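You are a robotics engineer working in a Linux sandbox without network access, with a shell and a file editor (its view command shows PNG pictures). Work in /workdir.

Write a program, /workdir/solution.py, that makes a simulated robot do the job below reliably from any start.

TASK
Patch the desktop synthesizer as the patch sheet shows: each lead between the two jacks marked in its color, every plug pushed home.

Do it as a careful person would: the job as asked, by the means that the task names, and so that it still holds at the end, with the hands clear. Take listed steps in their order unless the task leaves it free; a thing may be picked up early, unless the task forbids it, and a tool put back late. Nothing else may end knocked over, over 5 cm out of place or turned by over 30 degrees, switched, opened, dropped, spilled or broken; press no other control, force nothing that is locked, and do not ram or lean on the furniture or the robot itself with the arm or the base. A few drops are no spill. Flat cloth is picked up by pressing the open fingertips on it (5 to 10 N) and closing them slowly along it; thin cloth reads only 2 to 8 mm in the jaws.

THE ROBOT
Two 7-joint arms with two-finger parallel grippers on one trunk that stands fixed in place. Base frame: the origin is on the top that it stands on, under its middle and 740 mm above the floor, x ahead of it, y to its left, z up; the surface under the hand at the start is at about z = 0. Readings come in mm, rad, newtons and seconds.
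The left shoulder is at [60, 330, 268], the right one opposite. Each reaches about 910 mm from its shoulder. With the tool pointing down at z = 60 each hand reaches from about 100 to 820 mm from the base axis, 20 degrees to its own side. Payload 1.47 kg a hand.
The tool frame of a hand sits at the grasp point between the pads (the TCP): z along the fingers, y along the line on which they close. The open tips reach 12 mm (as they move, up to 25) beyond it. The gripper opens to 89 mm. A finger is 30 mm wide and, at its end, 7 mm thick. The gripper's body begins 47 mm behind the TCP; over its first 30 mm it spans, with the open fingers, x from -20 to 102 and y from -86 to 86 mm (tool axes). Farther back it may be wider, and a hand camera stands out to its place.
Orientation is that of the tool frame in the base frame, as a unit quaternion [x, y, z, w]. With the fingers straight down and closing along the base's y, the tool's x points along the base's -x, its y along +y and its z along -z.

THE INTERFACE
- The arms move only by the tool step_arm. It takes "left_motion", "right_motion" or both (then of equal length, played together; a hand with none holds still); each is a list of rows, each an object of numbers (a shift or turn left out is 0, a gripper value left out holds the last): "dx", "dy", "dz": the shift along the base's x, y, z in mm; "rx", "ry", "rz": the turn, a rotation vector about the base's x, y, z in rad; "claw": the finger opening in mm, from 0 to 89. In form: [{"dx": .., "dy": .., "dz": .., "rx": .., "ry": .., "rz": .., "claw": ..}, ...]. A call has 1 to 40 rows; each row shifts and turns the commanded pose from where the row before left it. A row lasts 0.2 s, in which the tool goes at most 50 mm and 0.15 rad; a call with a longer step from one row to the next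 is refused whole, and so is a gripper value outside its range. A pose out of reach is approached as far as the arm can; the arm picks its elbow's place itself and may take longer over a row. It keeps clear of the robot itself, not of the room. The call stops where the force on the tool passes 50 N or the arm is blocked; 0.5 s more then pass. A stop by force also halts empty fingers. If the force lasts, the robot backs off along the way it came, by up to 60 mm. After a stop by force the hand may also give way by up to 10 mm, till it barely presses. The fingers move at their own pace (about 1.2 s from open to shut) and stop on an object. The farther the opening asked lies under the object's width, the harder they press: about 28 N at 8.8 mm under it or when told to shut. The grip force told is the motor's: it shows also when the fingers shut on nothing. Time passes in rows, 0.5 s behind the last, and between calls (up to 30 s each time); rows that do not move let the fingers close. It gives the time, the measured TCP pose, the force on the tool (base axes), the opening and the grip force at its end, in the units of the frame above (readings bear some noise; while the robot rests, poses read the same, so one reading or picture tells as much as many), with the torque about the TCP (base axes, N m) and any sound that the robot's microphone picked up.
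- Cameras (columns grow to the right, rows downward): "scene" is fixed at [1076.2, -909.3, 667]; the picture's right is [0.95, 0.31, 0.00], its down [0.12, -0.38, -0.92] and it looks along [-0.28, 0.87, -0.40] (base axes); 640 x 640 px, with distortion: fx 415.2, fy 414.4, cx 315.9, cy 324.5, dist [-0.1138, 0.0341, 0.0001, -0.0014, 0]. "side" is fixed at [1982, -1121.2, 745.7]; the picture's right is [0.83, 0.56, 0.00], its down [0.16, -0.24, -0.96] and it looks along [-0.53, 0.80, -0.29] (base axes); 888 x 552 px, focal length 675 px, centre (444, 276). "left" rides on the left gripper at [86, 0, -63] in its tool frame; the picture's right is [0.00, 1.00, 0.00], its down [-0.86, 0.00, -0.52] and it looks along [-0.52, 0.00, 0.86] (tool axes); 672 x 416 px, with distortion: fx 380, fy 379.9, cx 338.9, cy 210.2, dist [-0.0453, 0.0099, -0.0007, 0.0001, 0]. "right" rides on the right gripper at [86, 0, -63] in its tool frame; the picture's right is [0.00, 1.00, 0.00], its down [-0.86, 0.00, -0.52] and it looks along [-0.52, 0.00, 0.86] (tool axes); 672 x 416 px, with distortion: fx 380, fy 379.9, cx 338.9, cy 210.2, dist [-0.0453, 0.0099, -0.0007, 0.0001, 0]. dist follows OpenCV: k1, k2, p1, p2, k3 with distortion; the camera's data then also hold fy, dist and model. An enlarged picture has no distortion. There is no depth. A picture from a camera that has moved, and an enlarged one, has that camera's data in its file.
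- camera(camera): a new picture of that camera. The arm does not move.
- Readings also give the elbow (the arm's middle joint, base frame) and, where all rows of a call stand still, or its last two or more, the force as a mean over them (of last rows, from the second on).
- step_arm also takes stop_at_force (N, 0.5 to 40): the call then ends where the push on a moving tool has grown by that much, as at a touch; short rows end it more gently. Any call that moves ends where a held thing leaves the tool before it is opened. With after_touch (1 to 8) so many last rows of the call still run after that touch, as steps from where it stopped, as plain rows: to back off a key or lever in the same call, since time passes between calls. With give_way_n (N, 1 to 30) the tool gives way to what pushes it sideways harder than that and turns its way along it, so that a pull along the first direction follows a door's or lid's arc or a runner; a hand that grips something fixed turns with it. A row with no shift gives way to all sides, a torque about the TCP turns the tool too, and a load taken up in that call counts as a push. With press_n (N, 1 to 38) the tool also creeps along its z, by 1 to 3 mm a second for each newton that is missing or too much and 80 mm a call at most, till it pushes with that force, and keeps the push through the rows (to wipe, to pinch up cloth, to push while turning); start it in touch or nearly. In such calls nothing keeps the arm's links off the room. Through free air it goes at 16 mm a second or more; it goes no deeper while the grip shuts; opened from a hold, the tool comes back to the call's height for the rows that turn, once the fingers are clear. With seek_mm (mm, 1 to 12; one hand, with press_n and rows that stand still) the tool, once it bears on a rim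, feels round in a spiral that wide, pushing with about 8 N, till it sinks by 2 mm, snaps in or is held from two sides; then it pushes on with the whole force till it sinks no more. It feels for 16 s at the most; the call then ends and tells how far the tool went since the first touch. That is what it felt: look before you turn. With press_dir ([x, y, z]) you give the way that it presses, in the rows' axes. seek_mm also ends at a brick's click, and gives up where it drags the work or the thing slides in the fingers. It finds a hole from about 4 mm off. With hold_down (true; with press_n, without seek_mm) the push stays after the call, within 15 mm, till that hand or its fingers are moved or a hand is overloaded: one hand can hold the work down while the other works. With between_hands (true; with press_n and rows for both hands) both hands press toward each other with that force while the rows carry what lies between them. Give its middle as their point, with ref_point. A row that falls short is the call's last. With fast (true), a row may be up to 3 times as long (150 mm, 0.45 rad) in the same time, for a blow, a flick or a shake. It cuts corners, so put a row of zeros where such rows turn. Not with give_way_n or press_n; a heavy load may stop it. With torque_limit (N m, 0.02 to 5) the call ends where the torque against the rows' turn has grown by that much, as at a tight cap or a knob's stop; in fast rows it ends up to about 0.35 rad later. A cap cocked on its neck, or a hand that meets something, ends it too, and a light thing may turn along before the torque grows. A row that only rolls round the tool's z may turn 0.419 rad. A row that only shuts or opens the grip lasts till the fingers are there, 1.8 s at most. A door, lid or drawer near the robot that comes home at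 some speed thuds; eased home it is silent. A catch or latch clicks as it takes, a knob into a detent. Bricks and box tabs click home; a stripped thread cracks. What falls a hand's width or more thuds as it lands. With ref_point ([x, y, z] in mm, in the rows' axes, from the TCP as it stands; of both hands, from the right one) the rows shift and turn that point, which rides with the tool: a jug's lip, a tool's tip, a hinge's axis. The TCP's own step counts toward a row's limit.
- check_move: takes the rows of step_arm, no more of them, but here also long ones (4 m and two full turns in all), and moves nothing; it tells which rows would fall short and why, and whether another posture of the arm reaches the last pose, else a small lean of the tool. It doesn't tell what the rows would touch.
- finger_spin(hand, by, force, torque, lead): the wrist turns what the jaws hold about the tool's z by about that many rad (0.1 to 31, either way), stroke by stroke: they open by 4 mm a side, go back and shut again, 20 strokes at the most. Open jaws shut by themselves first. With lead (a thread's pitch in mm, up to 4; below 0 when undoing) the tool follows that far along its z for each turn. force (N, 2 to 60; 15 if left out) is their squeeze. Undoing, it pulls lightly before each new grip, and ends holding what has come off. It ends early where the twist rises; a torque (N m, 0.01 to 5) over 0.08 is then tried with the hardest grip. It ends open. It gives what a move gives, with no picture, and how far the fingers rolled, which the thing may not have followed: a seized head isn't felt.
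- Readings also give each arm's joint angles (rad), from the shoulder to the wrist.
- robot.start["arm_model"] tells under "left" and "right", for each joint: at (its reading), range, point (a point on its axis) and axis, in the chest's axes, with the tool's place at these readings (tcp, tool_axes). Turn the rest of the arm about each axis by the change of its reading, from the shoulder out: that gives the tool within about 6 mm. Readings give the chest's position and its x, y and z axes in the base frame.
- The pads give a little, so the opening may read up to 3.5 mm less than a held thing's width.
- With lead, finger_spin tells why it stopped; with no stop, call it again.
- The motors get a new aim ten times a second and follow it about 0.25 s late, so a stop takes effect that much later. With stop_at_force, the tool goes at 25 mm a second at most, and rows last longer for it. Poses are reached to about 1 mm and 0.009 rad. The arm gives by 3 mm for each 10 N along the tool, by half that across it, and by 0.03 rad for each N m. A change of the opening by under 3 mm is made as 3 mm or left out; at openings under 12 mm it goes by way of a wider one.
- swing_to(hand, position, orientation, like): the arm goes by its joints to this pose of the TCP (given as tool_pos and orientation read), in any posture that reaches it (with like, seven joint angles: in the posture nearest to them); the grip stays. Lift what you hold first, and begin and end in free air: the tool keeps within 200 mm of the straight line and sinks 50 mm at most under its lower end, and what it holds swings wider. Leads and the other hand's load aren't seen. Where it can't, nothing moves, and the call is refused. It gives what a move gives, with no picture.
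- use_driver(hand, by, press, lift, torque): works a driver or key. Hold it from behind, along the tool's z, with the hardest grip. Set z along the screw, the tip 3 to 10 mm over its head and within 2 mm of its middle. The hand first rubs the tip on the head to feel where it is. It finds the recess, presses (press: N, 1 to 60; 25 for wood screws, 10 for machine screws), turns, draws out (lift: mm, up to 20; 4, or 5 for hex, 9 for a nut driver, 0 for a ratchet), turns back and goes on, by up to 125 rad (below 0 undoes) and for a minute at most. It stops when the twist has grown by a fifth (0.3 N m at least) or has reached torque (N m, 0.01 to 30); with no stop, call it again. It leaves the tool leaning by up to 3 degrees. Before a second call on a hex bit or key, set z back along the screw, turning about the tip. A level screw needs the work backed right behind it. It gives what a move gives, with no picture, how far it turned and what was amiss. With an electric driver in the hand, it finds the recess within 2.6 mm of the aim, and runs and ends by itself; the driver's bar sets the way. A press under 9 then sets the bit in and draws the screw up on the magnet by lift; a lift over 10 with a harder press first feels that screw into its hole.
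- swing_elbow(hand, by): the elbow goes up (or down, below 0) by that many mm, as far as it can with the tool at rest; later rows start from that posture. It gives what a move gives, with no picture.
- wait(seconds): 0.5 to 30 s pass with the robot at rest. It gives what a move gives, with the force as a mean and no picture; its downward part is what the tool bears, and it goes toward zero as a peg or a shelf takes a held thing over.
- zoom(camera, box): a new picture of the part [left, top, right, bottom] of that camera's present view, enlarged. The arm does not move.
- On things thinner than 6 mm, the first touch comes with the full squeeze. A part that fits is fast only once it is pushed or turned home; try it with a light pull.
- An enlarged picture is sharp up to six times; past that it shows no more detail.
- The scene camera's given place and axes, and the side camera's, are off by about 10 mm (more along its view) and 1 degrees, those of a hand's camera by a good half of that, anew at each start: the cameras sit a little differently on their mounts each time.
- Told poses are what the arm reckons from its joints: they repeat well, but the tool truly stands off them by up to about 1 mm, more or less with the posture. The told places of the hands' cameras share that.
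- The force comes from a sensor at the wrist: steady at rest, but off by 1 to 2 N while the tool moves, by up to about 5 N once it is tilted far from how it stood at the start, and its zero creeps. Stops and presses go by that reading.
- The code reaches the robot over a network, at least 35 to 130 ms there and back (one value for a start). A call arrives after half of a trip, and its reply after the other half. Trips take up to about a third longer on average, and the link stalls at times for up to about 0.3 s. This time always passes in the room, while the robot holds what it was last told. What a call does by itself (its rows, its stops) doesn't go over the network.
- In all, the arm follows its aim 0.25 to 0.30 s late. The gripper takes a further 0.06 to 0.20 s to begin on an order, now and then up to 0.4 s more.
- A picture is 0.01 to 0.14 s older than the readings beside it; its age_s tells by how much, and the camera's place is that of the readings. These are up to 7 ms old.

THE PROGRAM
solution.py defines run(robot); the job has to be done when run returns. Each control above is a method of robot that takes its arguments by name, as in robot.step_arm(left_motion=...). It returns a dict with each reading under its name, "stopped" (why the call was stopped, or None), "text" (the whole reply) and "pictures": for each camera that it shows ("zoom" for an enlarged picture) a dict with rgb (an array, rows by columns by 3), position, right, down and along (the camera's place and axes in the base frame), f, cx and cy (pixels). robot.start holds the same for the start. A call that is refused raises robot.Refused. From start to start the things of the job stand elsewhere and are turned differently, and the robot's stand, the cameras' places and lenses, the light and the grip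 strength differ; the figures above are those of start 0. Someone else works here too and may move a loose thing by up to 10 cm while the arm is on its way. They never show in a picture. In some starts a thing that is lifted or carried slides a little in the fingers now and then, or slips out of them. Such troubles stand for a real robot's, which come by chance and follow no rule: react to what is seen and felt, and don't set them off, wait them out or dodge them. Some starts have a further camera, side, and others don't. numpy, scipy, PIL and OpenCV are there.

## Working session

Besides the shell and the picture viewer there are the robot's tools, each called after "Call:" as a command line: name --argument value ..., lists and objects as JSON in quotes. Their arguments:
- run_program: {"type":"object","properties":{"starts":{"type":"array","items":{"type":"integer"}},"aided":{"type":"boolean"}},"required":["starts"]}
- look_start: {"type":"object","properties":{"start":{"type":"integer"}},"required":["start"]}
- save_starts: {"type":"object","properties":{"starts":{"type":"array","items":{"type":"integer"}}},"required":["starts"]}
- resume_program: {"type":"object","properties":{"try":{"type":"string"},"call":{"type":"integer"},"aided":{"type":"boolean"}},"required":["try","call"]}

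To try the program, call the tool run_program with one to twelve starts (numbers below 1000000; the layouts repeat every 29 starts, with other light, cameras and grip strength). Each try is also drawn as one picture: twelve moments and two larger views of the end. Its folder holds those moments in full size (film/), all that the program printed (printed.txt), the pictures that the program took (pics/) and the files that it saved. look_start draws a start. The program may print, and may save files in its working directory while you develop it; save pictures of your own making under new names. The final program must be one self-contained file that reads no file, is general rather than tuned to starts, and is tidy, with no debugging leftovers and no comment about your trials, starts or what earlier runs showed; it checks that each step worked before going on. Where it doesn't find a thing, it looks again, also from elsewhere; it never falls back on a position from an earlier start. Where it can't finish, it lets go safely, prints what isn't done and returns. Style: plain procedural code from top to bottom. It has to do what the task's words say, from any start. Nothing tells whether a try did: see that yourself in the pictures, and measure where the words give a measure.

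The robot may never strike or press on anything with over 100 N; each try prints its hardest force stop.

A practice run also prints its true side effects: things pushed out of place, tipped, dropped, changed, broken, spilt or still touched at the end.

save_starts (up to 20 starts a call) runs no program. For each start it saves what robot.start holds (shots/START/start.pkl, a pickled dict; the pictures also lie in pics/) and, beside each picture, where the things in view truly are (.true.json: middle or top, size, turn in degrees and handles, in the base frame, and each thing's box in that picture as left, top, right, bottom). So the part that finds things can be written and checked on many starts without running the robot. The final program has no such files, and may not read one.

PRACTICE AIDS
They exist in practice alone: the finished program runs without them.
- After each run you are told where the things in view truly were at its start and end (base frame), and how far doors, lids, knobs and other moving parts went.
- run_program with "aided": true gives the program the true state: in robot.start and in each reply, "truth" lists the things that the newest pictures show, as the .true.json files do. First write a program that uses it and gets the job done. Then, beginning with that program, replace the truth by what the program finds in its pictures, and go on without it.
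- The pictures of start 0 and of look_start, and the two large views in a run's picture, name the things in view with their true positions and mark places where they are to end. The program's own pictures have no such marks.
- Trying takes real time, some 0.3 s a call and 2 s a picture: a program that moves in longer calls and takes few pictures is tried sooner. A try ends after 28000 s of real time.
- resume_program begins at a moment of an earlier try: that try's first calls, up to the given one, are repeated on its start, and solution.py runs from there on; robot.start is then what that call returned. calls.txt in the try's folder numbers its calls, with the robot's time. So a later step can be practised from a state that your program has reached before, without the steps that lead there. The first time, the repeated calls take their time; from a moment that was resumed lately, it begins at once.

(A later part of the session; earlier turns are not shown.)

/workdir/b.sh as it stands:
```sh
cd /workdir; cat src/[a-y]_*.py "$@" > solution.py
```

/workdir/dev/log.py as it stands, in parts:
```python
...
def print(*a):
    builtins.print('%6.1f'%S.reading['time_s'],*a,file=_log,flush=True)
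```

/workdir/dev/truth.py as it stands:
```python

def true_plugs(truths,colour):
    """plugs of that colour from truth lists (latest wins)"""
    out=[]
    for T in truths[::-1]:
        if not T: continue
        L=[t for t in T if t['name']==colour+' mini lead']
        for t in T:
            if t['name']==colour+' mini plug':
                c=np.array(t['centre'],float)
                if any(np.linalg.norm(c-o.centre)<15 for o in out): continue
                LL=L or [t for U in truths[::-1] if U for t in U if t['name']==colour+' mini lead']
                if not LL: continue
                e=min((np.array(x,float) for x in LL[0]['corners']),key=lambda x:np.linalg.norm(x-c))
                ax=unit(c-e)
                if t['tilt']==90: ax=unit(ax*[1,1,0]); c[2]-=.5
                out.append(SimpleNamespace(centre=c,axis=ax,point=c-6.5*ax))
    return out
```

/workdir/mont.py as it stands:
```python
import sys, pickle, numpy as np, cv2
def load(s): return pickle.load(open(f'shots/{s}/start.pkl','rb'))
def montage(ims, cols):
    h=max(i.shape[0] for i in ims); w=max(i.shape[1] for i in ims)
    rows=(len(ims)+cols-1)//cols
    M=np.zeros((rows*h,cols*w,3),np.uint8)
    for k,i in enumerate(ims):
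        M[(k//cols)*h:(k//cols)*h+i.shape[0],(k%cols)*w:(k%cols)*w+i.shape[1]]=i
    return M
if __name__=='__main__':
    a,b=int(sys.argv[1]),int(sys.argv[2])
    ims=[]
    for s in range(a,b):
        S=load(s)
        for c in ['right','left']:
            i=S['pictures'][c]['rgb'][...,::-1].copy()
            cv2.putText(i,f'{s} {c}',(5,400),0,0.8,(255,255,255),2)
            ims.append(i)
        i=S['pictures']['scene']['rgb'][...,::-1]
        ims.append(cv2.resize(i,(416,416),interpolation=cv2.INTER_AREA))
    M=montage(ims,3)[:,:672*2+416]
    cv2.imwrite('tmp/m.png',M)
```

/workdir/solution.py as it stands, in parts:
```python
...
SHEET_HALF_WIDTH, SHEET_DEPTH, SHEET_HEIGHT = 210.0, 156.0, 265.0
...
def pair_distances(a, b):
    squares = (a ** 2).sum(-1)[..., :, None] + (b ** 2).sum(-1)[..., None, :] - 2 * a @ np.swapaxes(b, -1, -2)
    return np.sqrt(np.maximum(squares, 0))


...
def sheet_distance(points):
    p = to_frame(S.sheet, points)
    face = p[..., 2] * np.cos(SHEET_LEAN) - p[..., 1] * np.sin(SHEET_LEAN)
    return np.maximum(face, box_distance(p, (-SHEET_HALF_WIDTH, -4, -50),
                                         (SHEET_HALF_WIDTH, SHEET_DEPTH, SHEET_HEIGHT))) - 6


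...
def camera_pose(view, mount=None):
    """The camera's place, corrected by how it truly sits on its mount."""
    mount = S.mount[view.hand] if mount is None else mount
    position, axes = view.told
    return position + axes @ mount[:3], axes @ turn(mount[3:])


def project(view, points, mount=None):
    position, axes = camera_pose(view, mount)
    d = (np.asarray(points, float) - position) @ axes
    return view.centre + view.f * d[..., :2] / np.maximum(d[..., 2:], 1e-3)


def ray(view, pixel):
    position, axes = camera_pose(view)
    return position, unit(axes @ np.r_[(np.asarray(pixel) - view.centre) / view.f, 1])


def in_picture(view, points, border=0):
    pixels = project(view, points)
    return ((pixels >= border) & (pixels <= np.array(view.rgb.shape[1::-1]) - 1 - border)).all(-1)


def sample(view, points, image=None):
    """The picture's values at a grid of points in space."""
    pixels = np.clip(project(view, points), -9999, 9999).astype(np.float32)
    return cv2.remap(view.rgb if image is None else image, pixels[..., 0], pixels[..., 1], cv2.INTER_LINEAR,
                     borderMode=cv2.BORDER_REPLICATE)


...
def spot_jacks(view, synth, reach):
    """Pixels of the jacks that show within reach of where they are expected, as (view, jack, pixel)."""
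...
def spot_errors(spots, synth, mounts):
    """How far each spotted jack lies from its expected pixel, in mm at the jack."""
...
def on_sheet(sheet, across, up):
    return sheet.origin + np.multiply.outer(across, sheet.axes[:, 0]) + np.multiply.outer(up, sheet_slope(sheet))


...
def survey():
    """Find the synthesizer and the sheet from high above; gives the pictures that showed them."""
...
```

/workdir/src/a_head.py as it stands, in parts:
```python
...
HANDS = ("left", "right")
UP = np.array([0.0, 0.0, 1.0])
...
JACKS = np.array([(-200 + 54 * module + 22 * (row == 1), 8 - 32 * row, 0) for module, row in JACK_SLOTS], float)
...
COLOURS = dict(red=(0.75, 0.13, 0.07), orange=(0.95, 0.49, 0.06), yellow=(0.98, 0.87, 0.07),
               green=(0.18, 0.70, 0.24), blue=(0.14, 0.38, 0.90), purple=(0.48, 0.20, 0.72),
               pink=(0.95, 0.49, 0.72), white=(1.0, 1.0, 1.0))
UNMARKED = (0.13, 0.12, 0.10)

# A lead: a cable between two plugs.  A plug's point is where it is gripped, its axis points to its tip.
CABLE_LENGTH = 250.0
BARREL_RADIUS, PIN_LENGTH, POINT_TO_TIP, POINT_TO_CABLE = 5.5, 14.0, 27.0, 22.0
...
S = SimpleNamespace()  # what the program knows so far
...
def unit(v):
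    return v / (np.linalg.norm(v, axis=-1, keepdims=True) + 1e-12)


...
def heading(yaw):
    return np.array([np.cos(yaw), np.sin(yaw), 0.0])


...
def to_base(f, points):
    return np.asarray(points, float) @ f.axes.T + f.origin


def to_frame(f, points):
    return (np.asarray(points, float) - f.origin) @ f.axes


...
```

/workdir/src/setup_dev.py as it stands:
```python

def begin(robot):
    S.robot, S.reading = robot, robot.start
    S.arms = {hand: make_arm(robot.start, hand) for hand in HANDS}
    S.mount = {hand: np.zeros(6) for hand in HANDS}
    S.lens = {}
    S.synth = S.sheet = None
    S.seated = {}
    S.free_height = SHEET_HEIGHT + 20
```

View /workdir/tmp/m.png

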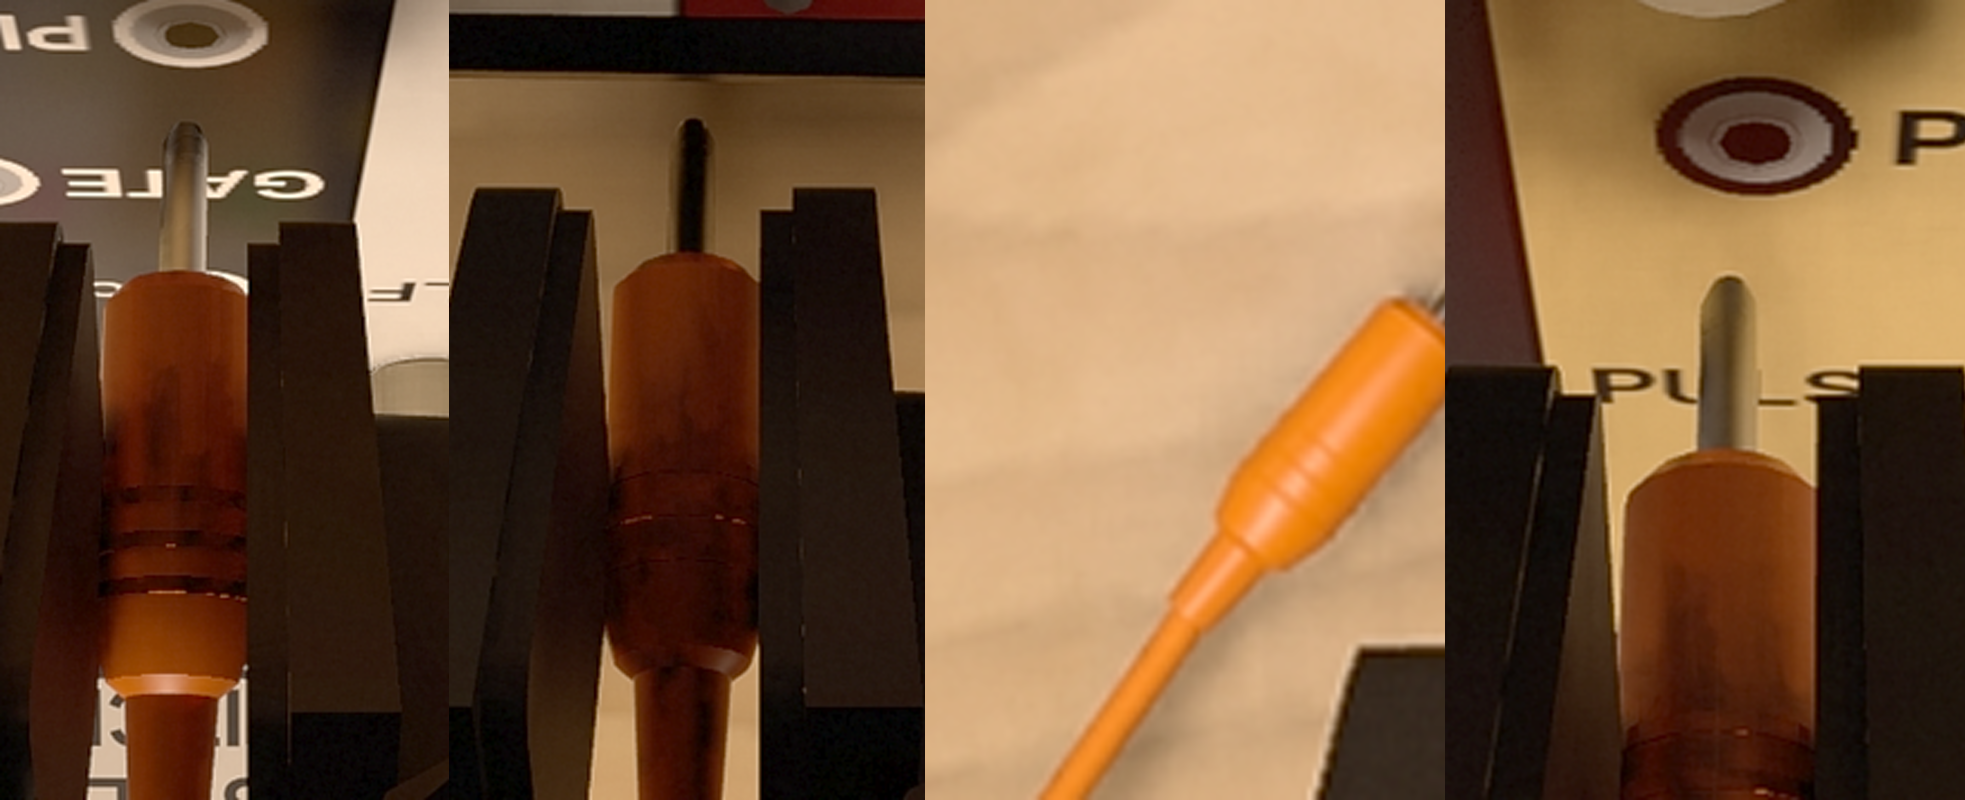

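```bash
cd /workdir; cat > src/h_plug.py <<'E'

# ---------------------------------------------------------------- finding plugs

def learn_colours(hand, views):
    """A table for this camera: how likely each colour of pixel shows each lead, judged by the panel's white."""
    points = to_base(S.synth, [[54 * module - 189 + u, v, 0] for module in (0, 3)
                               for u in range(-20, 21, 5) for v in range(-66, 30, 6)])
    seen = np.concatenate([sample(view, points[None])[0][in_picture(view, points, 3)]
                           for view in views if view.hand == hand]).astype(float)
    cast = seen[seen.max(1) < 250].sum(0)
    white = np.percentile(seen[:, 1], 62) * cast / cast[1]
    kinds = [(shade, 0.5 if name == "white" else 0.3, (0, 0.08, 0.18)) for name, shade in COLOURS.items()]
    kinds += [(shade, 0.25, (0, 0.05)) for shade in BACKGROUNDS]
    levels = np.arange(4, 256, 8, dtype=np.float32)
    pixels = np.stack(np.meshgrid(levels, levels, levels, indexing="ij"), -1).reshape(-1, 3)
    odds = []
    for shade, dimmest, glosses in kinds:
        shown = np.array([np.minimum(white * gain * (np.array(shade) + gloss), 255)
                          for gain in np.geomspace(dimmest, 1.4, 16) for gloss in glosses], np.float32)
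        spread = 5 + 0.035 * np.linalg.norm(shown, axis=1)
        odds.append((np.exp(-0.5 * (pair_distances(pixels, shown) / spread) ** 2) / spread ** 3).mean(1))
    total = sum(odds) + 2e-7
    S.colour_table[hand] = {name: (odds[k] / total).astype(np.float32).reshape(32, 32, 32)
                            for k, name in enumerate(COLOURS)}


def likeness(view, colour):
    rgb = cv2.GaussianBlur(view.rgb, (0, 0), 0.6) >> 3
    return S.colour_table[view.hand][colour][rgb[..., 0], rgb[..., 1], rgb[..., 2]]


def plug_template():
    """Spots inside and round a plug's outline, as rows (from the tip, sideways, bulge of a rim, weight)."""
    sides = (-1, 1)
    groups = [(0.5, [(s, w, 0) for s in (18, 22, 26, 30, 34) for w in (-4.4, 0, 4.4)]),
              (0.2, [(15.2, w, -np.sqrt(25 - w * w)) for w in (-3.5, 3.5)] + [(17, 0, 0)]),
              (0.15, [(39.5, 2.5 * w, 3) for w in sides]), (0.15, [(s, 0, 0) for s in (44, 48, 52, 56)]),
              (-0.5, [(s, w * k, 0) for s in (18, 22, 26, 30, 34) for w in (6.8, 9) for k in sides]),
              (-0.3, [(s, w, -np.sqrt(25 - w * w)) for s in (12.7, 10, 7) for w in (-3.5, 0, 3.5)]),
              (-0.2, [(s, 4.4 * w, 2) for s in (43.5, 47, 52) for w in sides])]
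    return np.array([(*spot, weight / len(spots)) for weight, spots in groups for spot in spots])


def plug_scores(views, images, points, axes):
    """How well the two best pictures show a plug at each point with each axis; 1 is a perfect match."""
    from_tip, sideways, bulge, weights = plug_template().T
    scores = [np.zeros(len(points))]
    for view, image in zip(views, images):
        sight = unit(points - view.told[0])
        across = np.cross(axes, sight)
        slant = np.abs((axes * sight).sum(1)) / np.maximum(np.linalg.norm(across, axis=1), 0.3)
        along = POINT_TO_TIP - from_tip - slant[:, None] * bulge
        spots = points[:, None] + along[..., None] * axes[:, None] + sideways[:, None] * unit(across)[:, None]
        scores.append(sample(view, spots, image) @ weights * in_picture(view, points, 4))
    return np.sort(scores, axis=0)[-2:].mean(0) - 0.0004 * np.abs(points[:, 2] - 10)


def blob_pixels(view, image, distance):
    """Where the colour lies about as thick as a plug's barrel."""
    size = view.f / distance
    thick = cv2.GaussianBlur(image, (0, 0), 3.5 * size) - 0.8 * cv2.GaussianBlur(image, (0, 0), 12 * size)
    window = np.ones((int(16 * size) | 1,) * 2, np.uint8)
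    rows, columns = np.nonzero((thick == cv2.dilate(thick, window)) & (thick > 0.25))
    order = np.argsort(-thick[rows, columns])
    return np.c_[columns, rows][order]


def fit_plug(views, images, points):
    """The best plug near a row of points, as (score, point, axis)."""
    axes = np.array([np.cos(dip) * heading(yaw) - np.sin(dip) * UP for dip in (0.1, 0.6, 1.1)
                     for yaw in np.radians(np.arange(0, 360, 12))])
    points, axes = np.repeat(points, len(axes), 0), np.tile(axes, (len(points), 1))
    scores = plug_scores(views, images, points, axes)
    first, fits, random = axes[scores.argmax()], [], np.random.default_rng(0)
    if scores.max() < 0.15:
        return scores.max(), points[0], first
    for way in (1, -1):
        best = np.where(way * axes @ first > 0, scores, -1).argmax()
        point, axis = points[best], axes[best]
        for spread in (3, 3, 2, 2, 1.4, 1, 0.7, 0.5):
            tried = point + spread * random.normal(size=(160, 3)), unit(axis + spread / 14 * random.normal(size=(160, 3)))
            good = np.argsort(-plug_scores(views, images, *tried))[:12]
            point, axis = tried[0][good].mean(0), unit(tried[1][good].mean(0))
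        fits.append((plug_scores(views, images, point[None], axis[None])[0], point, axis))
    return max(fits, key=lambda fit: fit[0])


def find_plugs(colour, views, centre, reach, least):
    """The loose plugs of that colour within reach of the centre, the plainest first."""
    images = [cv2.GaussianBlur(likeness(view, colour), (0, 0), 0.5 * view.f / view.told[0][2]) for view in views]
    found = []
    for view, image in zip(views, images):
        tried = 0
        for pixel in blob_pixels(view, image, np.linalg.norm(view.told[0] - centre).clip(0, 1.15 * view.told[0][2])):
            camera, sight = ray(view, pixel)
            points = camera + np.outer((np.arange(5, 125, 7) - camera[2]) / min(sight[2], -0.1), sight)
            points = points[(np.linalg.norm((points - centre)[:, :2], axis=1) < reach) & (sheet_distance(points) > 0)]
            known = any(np.linalg.norm(np.cross(plug.point - camera, sight)) < 9 for plug in found if plug.score > 0.6)
            if len(points) and not known and tried < 8:
                tried += 1
                score, point, axis = fit_plug(views, images, points)
                found.append(SimpleNamespace(score=score, point=point, axis=axis))
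    plugs, taken = [], [to_base(S.synth, JACKS[jack] + 13 * UP) for jack in S.seated]
    for plug in sorted(found, key=lambda plug: -plug.score):
        if plug.score > least and all(np.linalg.norm(plug.point - point) > 14 for point in taken):
            plugs.append(plug)
            taken.append(plug.point)
    return plugs
E
python3 - <<'E'
import re
s=open('/workdir/src/a_head.py').read()
s=s.replace('UNMARKED = (0.13, 0.12, 0.10)\n','UNMARKED = (0.13, 0.12, 0.10)\nBACKGROUNDS = [(0.79, 0.67, 0.50), (0.79, 0.62, 0.38), (0.28, 0.28, 0.29), (0.1, 0.1, 0.1)]  # wood, its shade, felt, black\n')
open('/workdir/src/a_head.py','w').write(s)
s=open('/workdir/src/setup_dev.py').read()
s=s.replace('S.lens = {}','S.lens, S.colour_table = {}, {}')
open('/workdir/src/setup_dev.py','w').write(s)
E
./b.sh src/setup_dev.py dev/truth.py; cat > tmp/p1.py <<'E'
import sys,pickle,glob,time; sys.path.insert(0,'/workdir')
from solution import *
from mont import montage
np.set_printoptions(precision=1,suppress=True,linewidth=170)
S.colour_table={}; S.seated={}
ims=[]
for s in map(int,sys.argv[1:]):
    d=pickle.load(open('runs/016_start%d/views/survey.pkl'%s,'rb')); S.mount=d['mount']; S.synth=d['synth']; S.sheet=d['sheet']
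    V=d['views']+d['cal']; T=[v.truth for v in V]; t=time.time()
    for h in HANDS: learn_colours(h,d['cal'])
    t1=time.time(); out=[]
    for v in d['views']:
        L=[likeness(v,c) for c in COLOURS]
        ims+= [v.rgb[...,::-1],(sum(l[...,None]*np.array(COLOURS[c])[::-1] for l,c in zip(L,COLOURS))*255).astype(np.uint8)]
    for c in COLOURS:
        P=find_plugs(c,d['views'],S.synth.origin,500,0.2); TP=true_plugs(T,c)
        out.append(c+' '+' '.join('%.2f%s'%(p.score,'(%d)'%min(np.linalg.norm(p.point-q.point)+99*(p.axis@q.axis<.8) for q in TP) if TP else to_frame(S.synth,p.point).round()) for p in P))
    print(s,'%.1f %.1f'%(t1-t,time.time()-t1),' | '.join(out))
cv2.imwrite('tmp/m.png',montage([cv2.resize(i,None,fx=.6,fy=.6,interpolation=cv2.INTER_AREA) for i in ims[:16]],4))
E
python3 tmp/p1.py 0 4 8 11
```

```text
0 0.3 5.0 red 0.68(11) 0.62(12) 0.35(213) 0.35(257) 0.33(425) 0.33(547) 0.31(455) 0.29(463) 0.29(509) 0.28(495) 0.28(263) 0.28(398) 0.26(341) 0.25(377) 0.25(308) | orange 0.63(13) 0.60(14) 0.45(254) 0.42(266) 0.38(428) 0.36(171) 0.35(162) 0.35(71) 0.34(184) 0.34(188) 0.34(276) 0.33(266) | yellow 0.45(682) 0.40(656) 0.38(699) 0.34(87) 0.31(75) 0.23(191) | green 0.60(10) 0.58(8) 0.53(195) 0.51(187) 0.50(146) 0.49(172) 0.48(147) 0.48(118) 0.48(173) 0.46(524) 0.44(189) 0.39(205) | blue 0.43(3) 0.40(547) 0.37(6) 0.36(561) 0.34(563) 0.29(202) 0.28(239) 0.28(198) 0.28(214) 0.26(175) 0.23(407) 0.21(415) | purple 0.65(3) 0.60(10) 0.52(330) 0.51(151) 0.49(169) 0.49(114) 0.47(126) 0.47(51) 0.46(86) 0.40(351) 0.28(514) | pink 0.44[-54. 145.   8.] 0.40[-39. 145.  14.] 0.39[-58. 144.  21.] 0.38[305.  78.  75.] 0.27[ 356. -223.  -39.] 0.24[ 355. -157.  -41.] 0.23[349. -71. -37.] 0.23[ 352. -115.  -36.] 0.22[353. -91. -38.] | white 0.51[-124.  -27.    5.] 0.46[-65.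  41.  18.] 0.46[88. 68. -2.] 0.45[-122.   61.   18.] 0.43[-275.  151.   31.] 0.43[-148.  -64.  -11.] 0.40[290.  76. -43.] 0.39[ 32.  43. -24.] 0.38[125.  42. -38.] 0.38[115. -27. -36.] 0.37[ 289. -221.  -32.] 0.37[-136.    6.   19.] 0.36[ 93. -60. -37.] 0.35[ 92.   9. -37.] 0.34[71. 43.  3.]
4 0.3 4.6 red 0.46(397) 0.41(218) 0.39(350) 0.38(102) 0.33(722) 0.33(688) 0.33(424) 0.31(574) 0.30(623) 0.30(328) 0.29(408) 0.29(641) 0.27(547) 0.27(415) 0.25(669) 0.23(485) | orange 0.61(414) 0.60(429) 0.40(575) 0.36(423) 0.34(488) 0.29(110) 0.21(752) | yellow 0.62(521) 0.60(540) 0.46(2) 0.33(450) 0.28(617) 0.28(563) 0.26(109) 0.25(123) | green 0.50(364) 0.49(384) 0.40(205) 0.39(557) 0.33(675) 0.27(182) 0.26(148) | blue 0.83(2) 0.77(0) 0.53(75) 0.52(148) 0.51(190) 0.50(160) 0.48(153) 0.46(193) 0.45(145) 0.44(414) 0.44(423) 0.38(437) | purple 0.47[ 70. 213.  32.] 0.47[ 46. 210.  31.] 0.45[ 65. 209.  49.] 0.36[-287.   15.    6.] 0.28[-281. -116.  -44.] 0.28[-268. -188.  -38.] 0.27[-276. -161.  -47.] 0.26[-289.  -87.  -44.] 0.26[151. 355. -26.] 0.25[ 29. 325.  11.] | pink 0.60[315. 118. -35.] 0.48[ 352. -133.  -38.] 0.48[ 49. 195.  12.] 0.48[325.  41. -39.] 0.47[323.  73. -35.] 0.46[334. -26. -37.] 0.45[ 72. 197.   7.] 0.44[342. -77. -40.] 0.39[ 345. -121.   76.] 0.36[ 347. -132.   57.] | white 0.77[252. 108. -34.] 0.64[ 71. -55.   7.] 0.61[ 92. -26.  -4.] 0.60[86. 65. 11.] 0.59[94. 41.  7.] 0.59[70.  7. -4.] 0.51[-183. -140.   -5.] 0.51[67. 41. 13.] 0.50[105.  15.  52.] 0.47[-133. -212.  -35.] 0.44[ 292. -185.  -35.] 0.42[ 22. -12.  75.] 0.40[482. -63. -28.]
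8 0.2 4.7 red 0.78(4) 0.38(62) 0.36(358) 0.36(514) 0.36(324) 0.34(495) 0.33(428) 0.32(454) 0.31(313) 0.29(417) 0.28(466) 0.28(469) 0.26(390) 0.23(452) 0.23(498) | orange 0.72(5) 0.58(315) 0.57(324) 0.35(55) 0.35(176) 0.31(7) 0.31(164) 0.30(432) 0.30(104) 0.30(499) 0.21(150) | yellow 0.64(663) 0.63(679) 0.37(608) 0.36(512) 0.27(115) 0.26(582) | green 0.69(3) 0.55(185) 0.50(53) 0.49(181) 0.44(268) 0.37(94) 0.37(549) 0.34(478) 0.29(232) 0.28(137) 0.27(185) | blue 0.45(531) 0.43(4) 0.43(456) 0.36(353) 0.34(553) 0.32(227) 0.30(324) 0.30(333) 0.30(185) 0.29(552) 0.29(364) 0.28(228) | purple 0.62[-256.   72.  -39.] 0.52[-35. 201.  33.] 0.51[-270. -100.  -44.] 0.50[-277. -230.  -42.] 0.50[-264.   -9.  -43.] 0.49[-19. 196.  38.] 0.49[-262.    3.  -49.] 0.48[-267.  -76.  -49.] 0.46[-267.  -49.  -43.] 0.41[-270. -114.  -46.] 0.26[172. 308. -38.] 0.25[183. 317. -38.] 0.24[ 23. 317. -40.] | pink 0.53[-19. 182.  10.] 0.52[-38. 188.   6.] 0.33[350. -66. -47.] 0.31[298.  64.  71.] 0.27[173. 276. -39.] 0.26[350. -20. -41.] 0.26[-215.  255.   62.] 0.26[350.   2. -40.] 0.25[348. -37. -39.] | white 0.68[-124.   64.    5.] 0.64[-141.  -55.    6.] 0.60[-128.  -23.    7.] 0.59[-144.    6.   -4.] 0.54[  99. -191.  -39.] 0.51[ 122. -138.  -45.] 0.46[-251.  252.   29.] 0.43[31. 71. 73.] 0.41[-101.    2.  -48.] 0.39[-247.  266.   51.] 0.35[288.  64. -34.] 0.29[ 202. -162.  -11.]
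11 0.2 5.2 red 0.79(4) 0.76(5) 0.40(292) 0.40(147) 0.38(473) 0.35(466) 0.34(267) 0.32(545) 0.30(237) 0.28(315) 0.26(375) 0.26(442) 0.25(466) 0.25(275) 0.22(436) | orange 0.71(6) 0.69(4) 0.63(298) 0.60(312) 0.36(140) 0.35(139) 0.34(153) 0.32(94) 0.32(373) 0.31(172) 0.31(305) 0.31(175) 0.31(189) 0.29(475) | yellow 0.66(610) 0.65(624) 0.60(10) 0.55(8) 0.39(118) 0.33(615) 0.33(478) 0.31(139) 0.29(100) 0.24(162) 0.23(187) | green 0.78(5) 0.76(5) 0.54(41) 0.48(158) 0.48(87) 0.48(142) 0.47(57) 0.47(191) 0.47(116) 0.44(170) 0.44(196) 0.43(47) 0.41(565) | blue 0.44(501) 0.40(108) 0.38(103) 0.35(521) 0.30(226) 0.28(174) 0.26(164) 0.26(134) 0.23(168) | purple 0.74[-262.  104.  -30.] 0.71[-288. -187.  -32.] 0.61[ 25. 192.  38.] 0.58[  7. 191.  40.] 0.51[-272.  -35.  -36.] 0.51[-285. -124.  -43.] 0.50[-278.  -65.  -35.] 0.49[-277.  -80.  -37.] 0.48[-267.   65.  -40.] 0.48[-269.   11.  -37.] 0.47[-267.   27.  -36.] 0.23[ 16. 314.  -9.] | pink 0.57[ 25. 176.  12.] 0.57[  6. 176.  14.] 0.40[343.  64. -37.] 0.30[ 303. -176.   72.] 0.26[339. -18. -44.] 0.24[ 333. -149.  -40.] 0.24[336. -59. -40.] 0.23[ 329. -175.  -38.] 0.21[338.  16. -32.] 0.21[343.  48. -33.] | white 0.81[278.  67. -29.] 0.74[ 263. -224.  -28.] 0.65[-140.  -52.   11.] 0.63[13. 43. 19.] 0.60[ 72. -56.   0.] 0.60[ 39. -24.  -0.] 0.57[-64.  42.  17.] 0.48[-123.  -22.   10.] 0.43[-213.  214.   51.] 0.43[123.  34. -37.] 0.38[63. 43. 25.] 0.38[-262.  378.   71.] 0.37[-263.  399.  -30.] 0.36[-158.    6.  -23.] 0.36[112.  61. -44.]
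```

View /workdir/tmp/m.png

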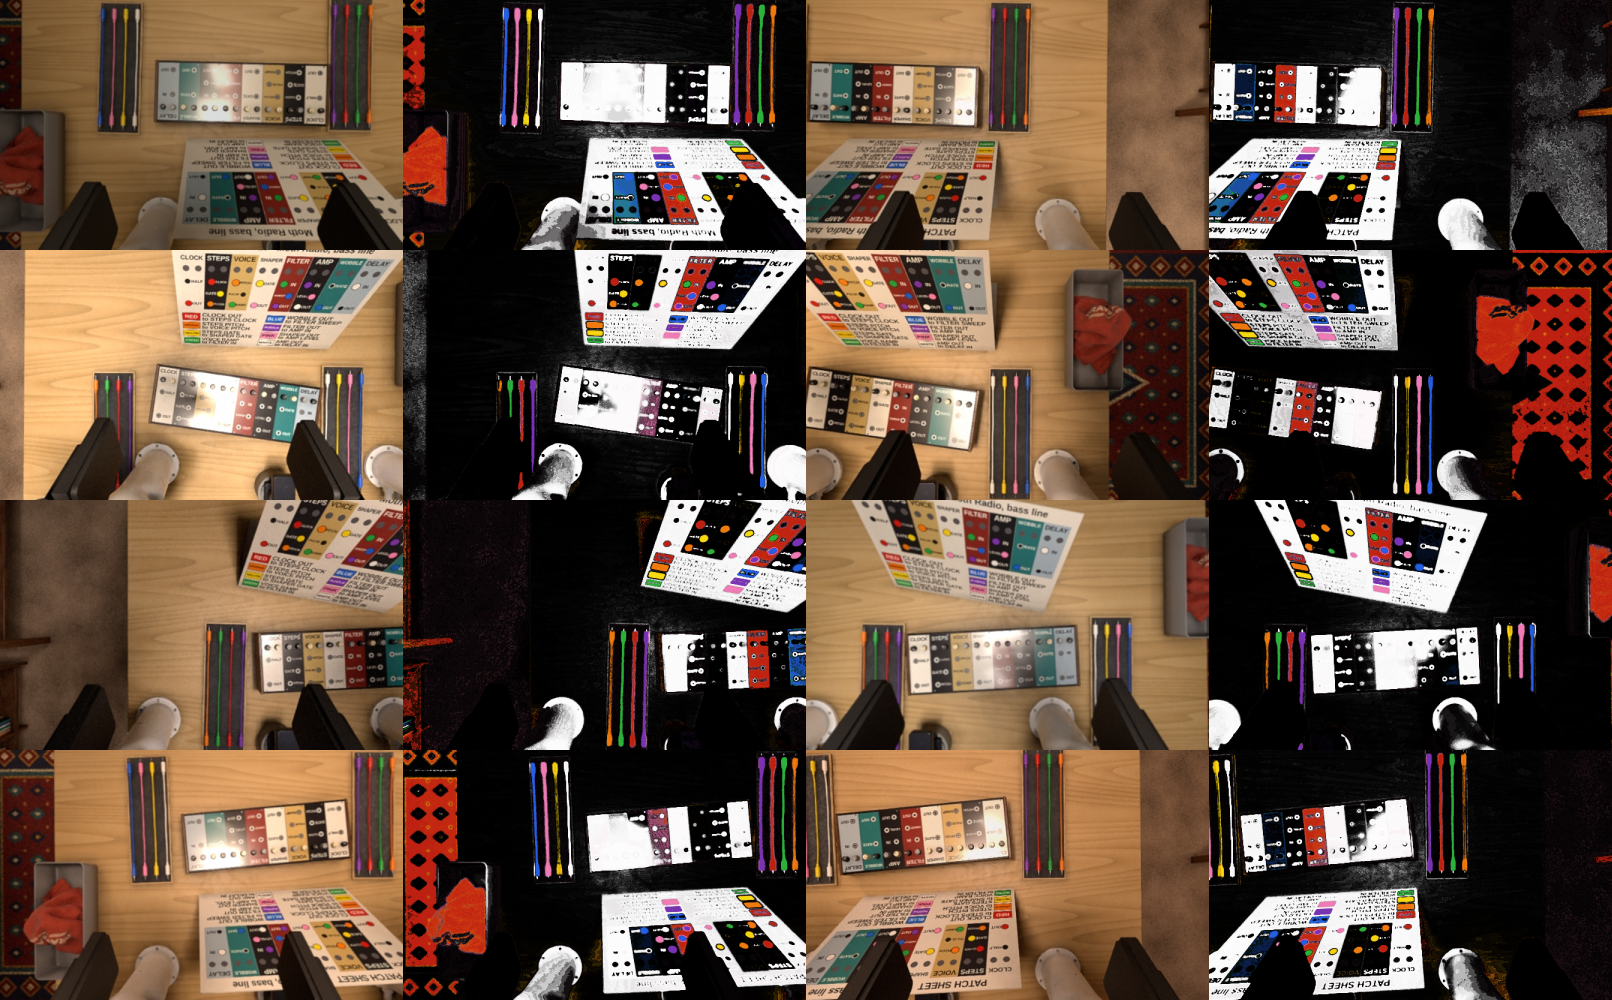

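```bash
cd /workdir; python3 - <<'E'
s=open('/workdir/src/h_plug.py').read()
a=s.index('    total = sum(odds)'); b=s.index('def plug_template')
s=s[:a]+'''    total, S.colour_table[hand] = sum(odds) + 2e-7, {}
    for odd, (name, shade) in zip(odds, COLOURS.items()):
        strength = (pixels / white).min(1) if name == "white" else np.ptp(pixels / white, axis=1) / np.ptp(shade)
        S.colour_table[hand][name] = (strength * odd / total).astype(np.float32).reshape(32, 32, 32)


def likeness(view, colour, size):
    """How much each pixel shows the lead, from 0 to 1, with size pixels to the mm; the sheet is left out."""
    rgb = cv2.GaussianBlur(view.rgb, (0, 0), 0.6) >> 3
    image = S.colour_table[view.hand][colour][rgb[..., 0], rgb[..., 1], rgb[..., 2]]
    nearby = cv2.dilate(cv2.GaussianBlur(image, (0, 0), 1.5 * size), np.ones((int(24 * size) | 1,) * 2, np.uint8))
    image = np.minimum(image / np.maximum(0.8 * nearby, 0.25), 1)
    face = on_sheet(S.sheet, *np.mgrid[-SHEET_HALF_WIDTH:SHEET_HALF_WIDTH:22j, 0:300:16j])
    face = project(view, face[in_picture(view, face, -300)])
    if len(face):
        cv2.fillConvexPoly(image, cv2.convexHull(face.astype(np.int32)), 0)
    return cv2.GaussianBlur(image, (0, 0), 0.5 * size)


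'''+s[b:]
s=s.replace('''def blob_pixels(view, image, distance):
    """Where the colour lies about as thick as a plug's barrel."""
    size = view.f / distance
''','''def blob_pixels(image, size):
    """Where the colour lies about as thick as a plug's barrel."""
''')
a=s.index('    images = [cv2.Gaus'); b=s.index('            camera, sight = ray')
s=s[:a]+'''    sizes = [view.f / (1.1 * view.told[0][2]) for view in views]
    images = [likeness(view, colour, size) for view, size in zip(views, sizes)]
    found = []
    for view, image, size in zip(views, images, sizes):
        tried = 0
        for pixel in blob_pixels(image, size):
'''+s[b:]
open('/workdir/src/h_plug.py','w').write(s)
E
./b.sh src/setup_dev.py dev/truth.py; cat > tmp/p2.py <<'E'
import sys,pickle,glob,time; sys.path.insert(0,'/workdir')
from solution import *
from mont import montage
np.set_printoptions(precision=1,suppress=True,linewidth=170)
S.colour_table={}; S.seated={}
last=None
for f in sys.argv[1:]:
    s=int(f.split('start')[1].split('/')[0])%29
    if s!=last:
        d=pickle.load(open('runs/016_start%d/views/survey.pkl'%s,'rb')); S.mount=d['mount']; S.synth=d['synth']; S.sheet=d['sheet']
        for h in HANDS: learn_colours(h,d['cal'])
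        last=s
    d=pickle.load(open(f,'rb')); S.mount=d['mount']; S.synth=d['synth']; S.sheet=d['sheet']; S.seated=d['seated']
    t=time.time(); out=[]; T=[v.truth for v in d['views']]
    for c in COLOURS if '000' in f else [d['colour']]:
        P=find_plugs(c,d['views'],d['centre'],130,0.3); TP=true_plugs(T,c)
        def err(p):
            if not TP: return '?'
            q=min(TP,key=lambda q:np.linalg.norm(p.point-q.point)); e=p.point-q.point
            return '(%d)'%np.linalg.norm(e) if np.linalg.norm(e)>15 else '%s %d°'%(np.array([e@q.axis,e@np.cross(UP,q.axis),e[2]]),np.degrees(np.arccos(min(1,p.axis@q.axis))))
        if P or c==d['colour']: out.append(c+' '+' '.join('%.2f%s'%(p.score,err(p)) for p in P[:3]))
    print(f[5:22],'%.1f'%(time.time()-t),' | '.join(out))
E
python3 tmp/p2.py runs/017_start{0,6}/views/*_plug.pkl runs/018*/views/003_plug.pkl
```

```text
017_start0/views/ 2.2 red 0.91[-1.8  0.4 -0.7] 3° 0.38(29) 0.34(52) | orange 0.88[-3.1  0.7 -2.2] 7° 0.39(56) 0.39(81) | green 0.90[-2.7  0.4 -0.9] 4° 0.39(62) 0.39(80) | purple 0.89(292) | white 0.59? 0.53? 0.49?
017_start0/views/ 0.2 orange 0.88[-2.1  0.6 -0.6] 2° 0.30(52)
017_start0/views/ 0.1 yellow 0.80[-0.8 -1.3 -0.3] 4°
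017_start0/views/ 0.1 green 0.92[-2.4  0.5  0.3] 4°
017_start0/views/ 0.3 green 0.75[ 6.6 -0.5 -5.6] 28°
017_start0/views/ 0.1 pink 0.86?
017_start0/views/ 0.2 purple 0.84[1.2 0.3 4. ] 12°
017_start0/views/ 0.1 blue 0.84[-0.6 -1.4  0.4] 4°
017_start0/views/ 0.8 white 0.55? 0.55? 0.53?
017_start6/views/ 1.7 yellow 0.87[-0.6  1.2  1.9] 0° 0.38(85) 0.32(61) | blue 0.90[0.3 1.7 2.2] 4° 0.39(75) 0.37(51) | pink 0.68? 0.38? 0.34? | white 0.79? 0.64? 0.58?
017_start6/views/ 0.2 blue 0.88[-1.1 -1.1  1.2] 2° 0.42(36)
017_start6/views/ 0.2 purple 0.72? 0.38?
017_start6/views/ 0.3 pink 0.69? 0.39? 0.39?
017_start6/views/ 0.2 green 0.90[-1.6 -0.5  1.6] 2° 0.38(37)
017_start6/views/ 0.2 green 0.86[ 0.3 -0.4 -0. ] 31°
017_start6/views/ 0.3 yellow 0.89[-2.   1.2  1.3] 5° 0.38(87) 0.38(52)
017_start6/views/ 0.3 yellow 0.83[-2.1  0.1  7. ] 9° 0.41(42)
017_start6/views/ 0.3 yellow 0.81[-2.3  0.3  7.8] 11° 0.40(62) 0.37(42)
017_start6/views/ 0.2 yellow 0.80[-1.5 -1.8 -1.9] 9° 0.40(66) 0.38(41)
017_start6/views/ 0.2 orange 0.88[-1.8 -0.3  0.2] 2° 0.33(40)
017_start6/views/ 0.1 orange 0.87[-2.7 -1.7 -1.4] 8°
017_start6/views/ 0.3 orange 0.73[ 0.1  0.6 -1.1] 25° 0.41(81) 0.35(68)
018_start0/views/ 0.3 orange 0.78[-5.5  0.4  6.1] 10° 0.45(108) 0.41(61)
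018_start116/view 0.3 orange 0.71[10.4 -2.  -0.2] 42° 0.32(152) 0.30(141)
018_start145/view 0.3 orange 0.52[5.1 8.2 2.7] 26° 0.44(25) 0.30(179)
018_start29/views 0.4 orange 0.61[1.4 3.4 1.3] 58° 0.43(108) 0.39(53)
018_start58/views 0.4 orange 0.56[-0.4  5.2 -9.5] 7° 0.40(103) 0.37(61)
018_start87/views 0.4 orange 0.77[-5.1 -0.2  9.9] 35° 0.33(128) 0.33(123)
```

```bash
cd /workdir; cat > tmp/p3.py <<'E'
import sys,pickle,glob,time; sys.path.insert(0,'/workdir')
from solution import *
from mont import montage
S.colour_table={}; S.seated={}
def draw(v,plugs,sz=330):
    c=project(v,plugs[0].point); k=sz/(70*v.f/np.linalg.norm(plugs[0].point-v.told[0])); M=np.array([[k,0,sz/2-k*c[0]],[0,k,sz/2-k*c[1]]])
    im=cv2.warpAffine(v.rgb[...,::-1].copy(),M,(sz,sz),flags=cv2.INTER_CUBIC)
    for p,col in zip(plugs,((255,255,0),(0,255,255))):
        a=unit(np.cross(p.axis,UP+[.01,0,0])); b=np.cross(p.axis,a); t=np.linspace(0,6.3,24)[:,None]
        for s,r in ((0,.7),(14,5),(41,4),(49,2.4)):
            px=project(v,p.point+(27-s)*p.axis+r*(a*np.cos(t)+b*np.sin(t)))*k+M[:,2]
            cv2.polylines(im,[px.astype(np.int32)],True,col,1)
    return im
if __name__=='__main__':
  ims=[]
  for f in sys.argv[1:]:
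    s=int(f.split('start')[1].split('/')[0])%29
    d=pickle.load(open('runs/016_start%d/views/survey.pkl'%s,'rb')); S.mount=d['mount']; S.synth=d['synth']; S.sheet=d['sheet']
    for h in HANDS: learn_colours(h,d['cal'])
    d=pickle.load(open(f,'rb')); S.mount=d['mount']; S.synth=d['synth']; S.sheet=d['sheet']; S.seated=d['seated']
    c=d['colour']; P=find_plugs(c,d['views'],d['centre'],130,0.3)[:1]; TP=true_plugs([v.truth for v in d['views']],c)
    if TP: P.append(min(TP,key=lambda q:np.linalg.norm(P[0].point-q.point)))
    ims+=[draw(v,P) for v in d['views']]
  cv2.imwrite('tmp/m.png',montage(ims,4))
E
ls runs/017_start6/views | tr '\n' ' '; python3 tmp/p3.py runs/017_start0/views/{000,003,009,016}_plug.pkl
```

```text
000_plug.pkl 001_plug.pkl 002_plug.pkl 003_plug.pkl 004_plug.pkl 005_held.pkl 006_aim.pkl 007_plug.pkl 008_plug.pkl 009_plug.pkl 010_plug.pkl 011_held.pkl 012_aim.pkl 013_plug.pkl 014_held.pkl 015_aim.pkl 016_plug.pkl 017_held.pkl 018_aim.pkl 019_plug.pkl 020_plug.pkl 021_held.pkl 022_aim.pkl 
```

View /workdir/tmp/m.png

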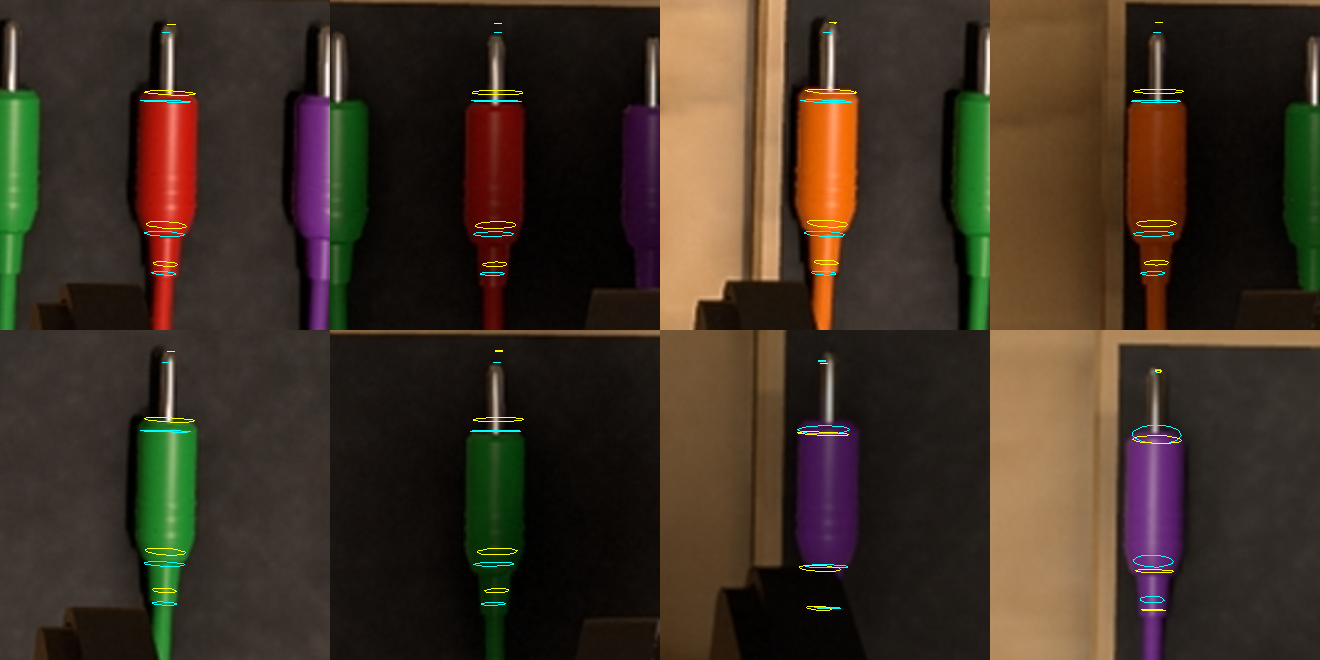

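```bash
cd /workdir; python3 - <<'E'
s=open('/workdir/src/h_plug.py').read()
s=s.replace("(39.5, 2.5 * w, 3)","(41.5, 2.5 * w, 3)").replace("(44, 48, 52, 56)","(46, 50, 54, 58)").replace("(43.5, 47, 52)","(45.5, 49, 54)").replace("(18, 22, 26, 30, 34)","(18, 23, 27, 31, 36)")
open('/workdir/src/h_plug.py','w').write(s)
E
./b.sh src/setup_dev.py dev/truth.py; cat > tmp/p4.py <<'E'
import sys,pickle,glob,time; sys.path.insert(0,'/workdir')
from solution import *
np.set_printoptions(precision=2,suppress=True,linewidth=170)
S.seated={}
for f in sorted(glob.glob('runs/017_start0/views/*_plug.pkl'))[:6]+sorted(glob.glob('runs/017_start6/views/*_plug.pkl'))[:6]:
    d=pickle.load(open(f,'rb')); S.mount=d['mount']; S.synth=d['synth']; S.sheet=d['sheet']
    for v in d['views']:
        sp=spot_jacks(v,S.synth,6); e=spot_errors(sp,S.synth,S.mount)
        c,R=camera_pose(v); p,T=v.tool
        print(f[5:30],v.hand,len(sp),e.mean(0) if len(e) else '', 'cam in tool',T.T@(v.told[0]-p), Rotation.from_matrix(T.T@v.told[1]).as_rotvec(degrees=True))
print(S.mount)
E
python3 tmp/p4.py
```

```text
017_start0/views/000_plug right 1 [-3.11  5.19] cam in tool [ 85.35   0.23 -63.17] [-24.46 -24.47  87.62]
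017_start0/views/000_plug right 0  cam in tool [ 85.82  -0.23 -62.81] [-24.48 -24.46  87.62]
017_start0/views/003_plug right 0  cam in tool [ 85.75   0.23 -63.06] [-24.37 -24.49  87.65]
017_start0/views/003_plug right 0  cam in tool [ 86.     0.37 -62.72] [-24.54 -24.49  87.65]
017_start0/views/006_plug left 0  cam in tool [ 86.57   0.8  -63.11] [-24.37 -24.37  87.64]
017_start0/views/006_plug left 0  cam in tool [ 86.44   0.66 -63.38] [-24.38 -24.25  87.8 ]
017_start0/views/009_plug right 0  cam in tool [ 85.61   0.4  -63.02] [-24.45 -24.44  87.69]
017_start0/views/009_plug right 0  cam in tool [ 85.79   0.14 -63.04] [-24.28 -24.5   87.56]
017_start0/views/012_plug right 0  cam in tool [ 86.01  -0.69 -62.26] [-24.39 -24.4   87.6 ]
017_start0/views/012_plug right 0  cam in tool [ 85.89   0.14 -62.01] [-24.37 -24.25  87.62]
017_start0/views/015_plug left 0  cam in tool [ 86.33  -1.25 -64.71] [-24.36 -24.35  87.46]
017_start0/views/015_plug left 0  cam in tool [ 86.83   1.75 -63.38] [-24.42 -24.34  87.68]
017_start6/views/000_plug right 1 [ 0.13 -4.39] cam in tool [ 85.98  -0.4  -62.97] [-24.4  -24.47  87.6 ]
017_start6/views/000_plug right 0  cam in tool [ 86.07  -0.47 -62.87] [-24.49 -24.41  87.55]
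017_start6/views/001_plug right 0  cam in tool [ 86.27   0.63 -62.78] [-24.33 -24.4   87.63]
017_start6/views/001_plug right 0  cam in tool [ 85.91   0.47 -62.75] [-24.27 -24.2   87.62]
017_start6/views/002_plug right 2 [-2.39  3.86] cam in tool [ 85.38  -0.8  -62.77] [-24.46 -24.43  87.55]
017_start6/views/002_plug right 1 [-1.16  1.42] cam in tool [ 85.92  -0.17 -62.96] [-24.47 -24.51  87.59]
017_start6/views/003_plug right 0  cam in tool [ 86.03  -0.43 -62.53] [-24.5  -24.49  87.52]
017_start6/views/003_plug right 0  cam in tool [ 85.7   -0.24 -62.7 ] [-24.42 -24.44  87.55]
017_start6/views/004_plug right 1 [-3.59  5.55] cam in tool [ 85.75  -0.23 -63.08] [-24.47 -24.52  87.52]
017_start6/views/004_plug right 0  cam in tool [ 86.01  -0.43 -62.89] [-24.41 -24.53  87.55]
017_start6/views/007_plug left 0  cam in tool [ 86.29   0.11 -63.81] [-24.32 -24.23  87.54]
017_start6/views/007_plug left 0  cam in tool [ 86.53  -0.02 -63.8 ] [-24.33 -24.26  87.59]
{'left': array([-1.71,  2.24, -0.92, -0.  ,  0.  , -0.02]), 'right': array([-4.62,  1.27, -7.43, -0.  ,  0.01, -0.01])}
```

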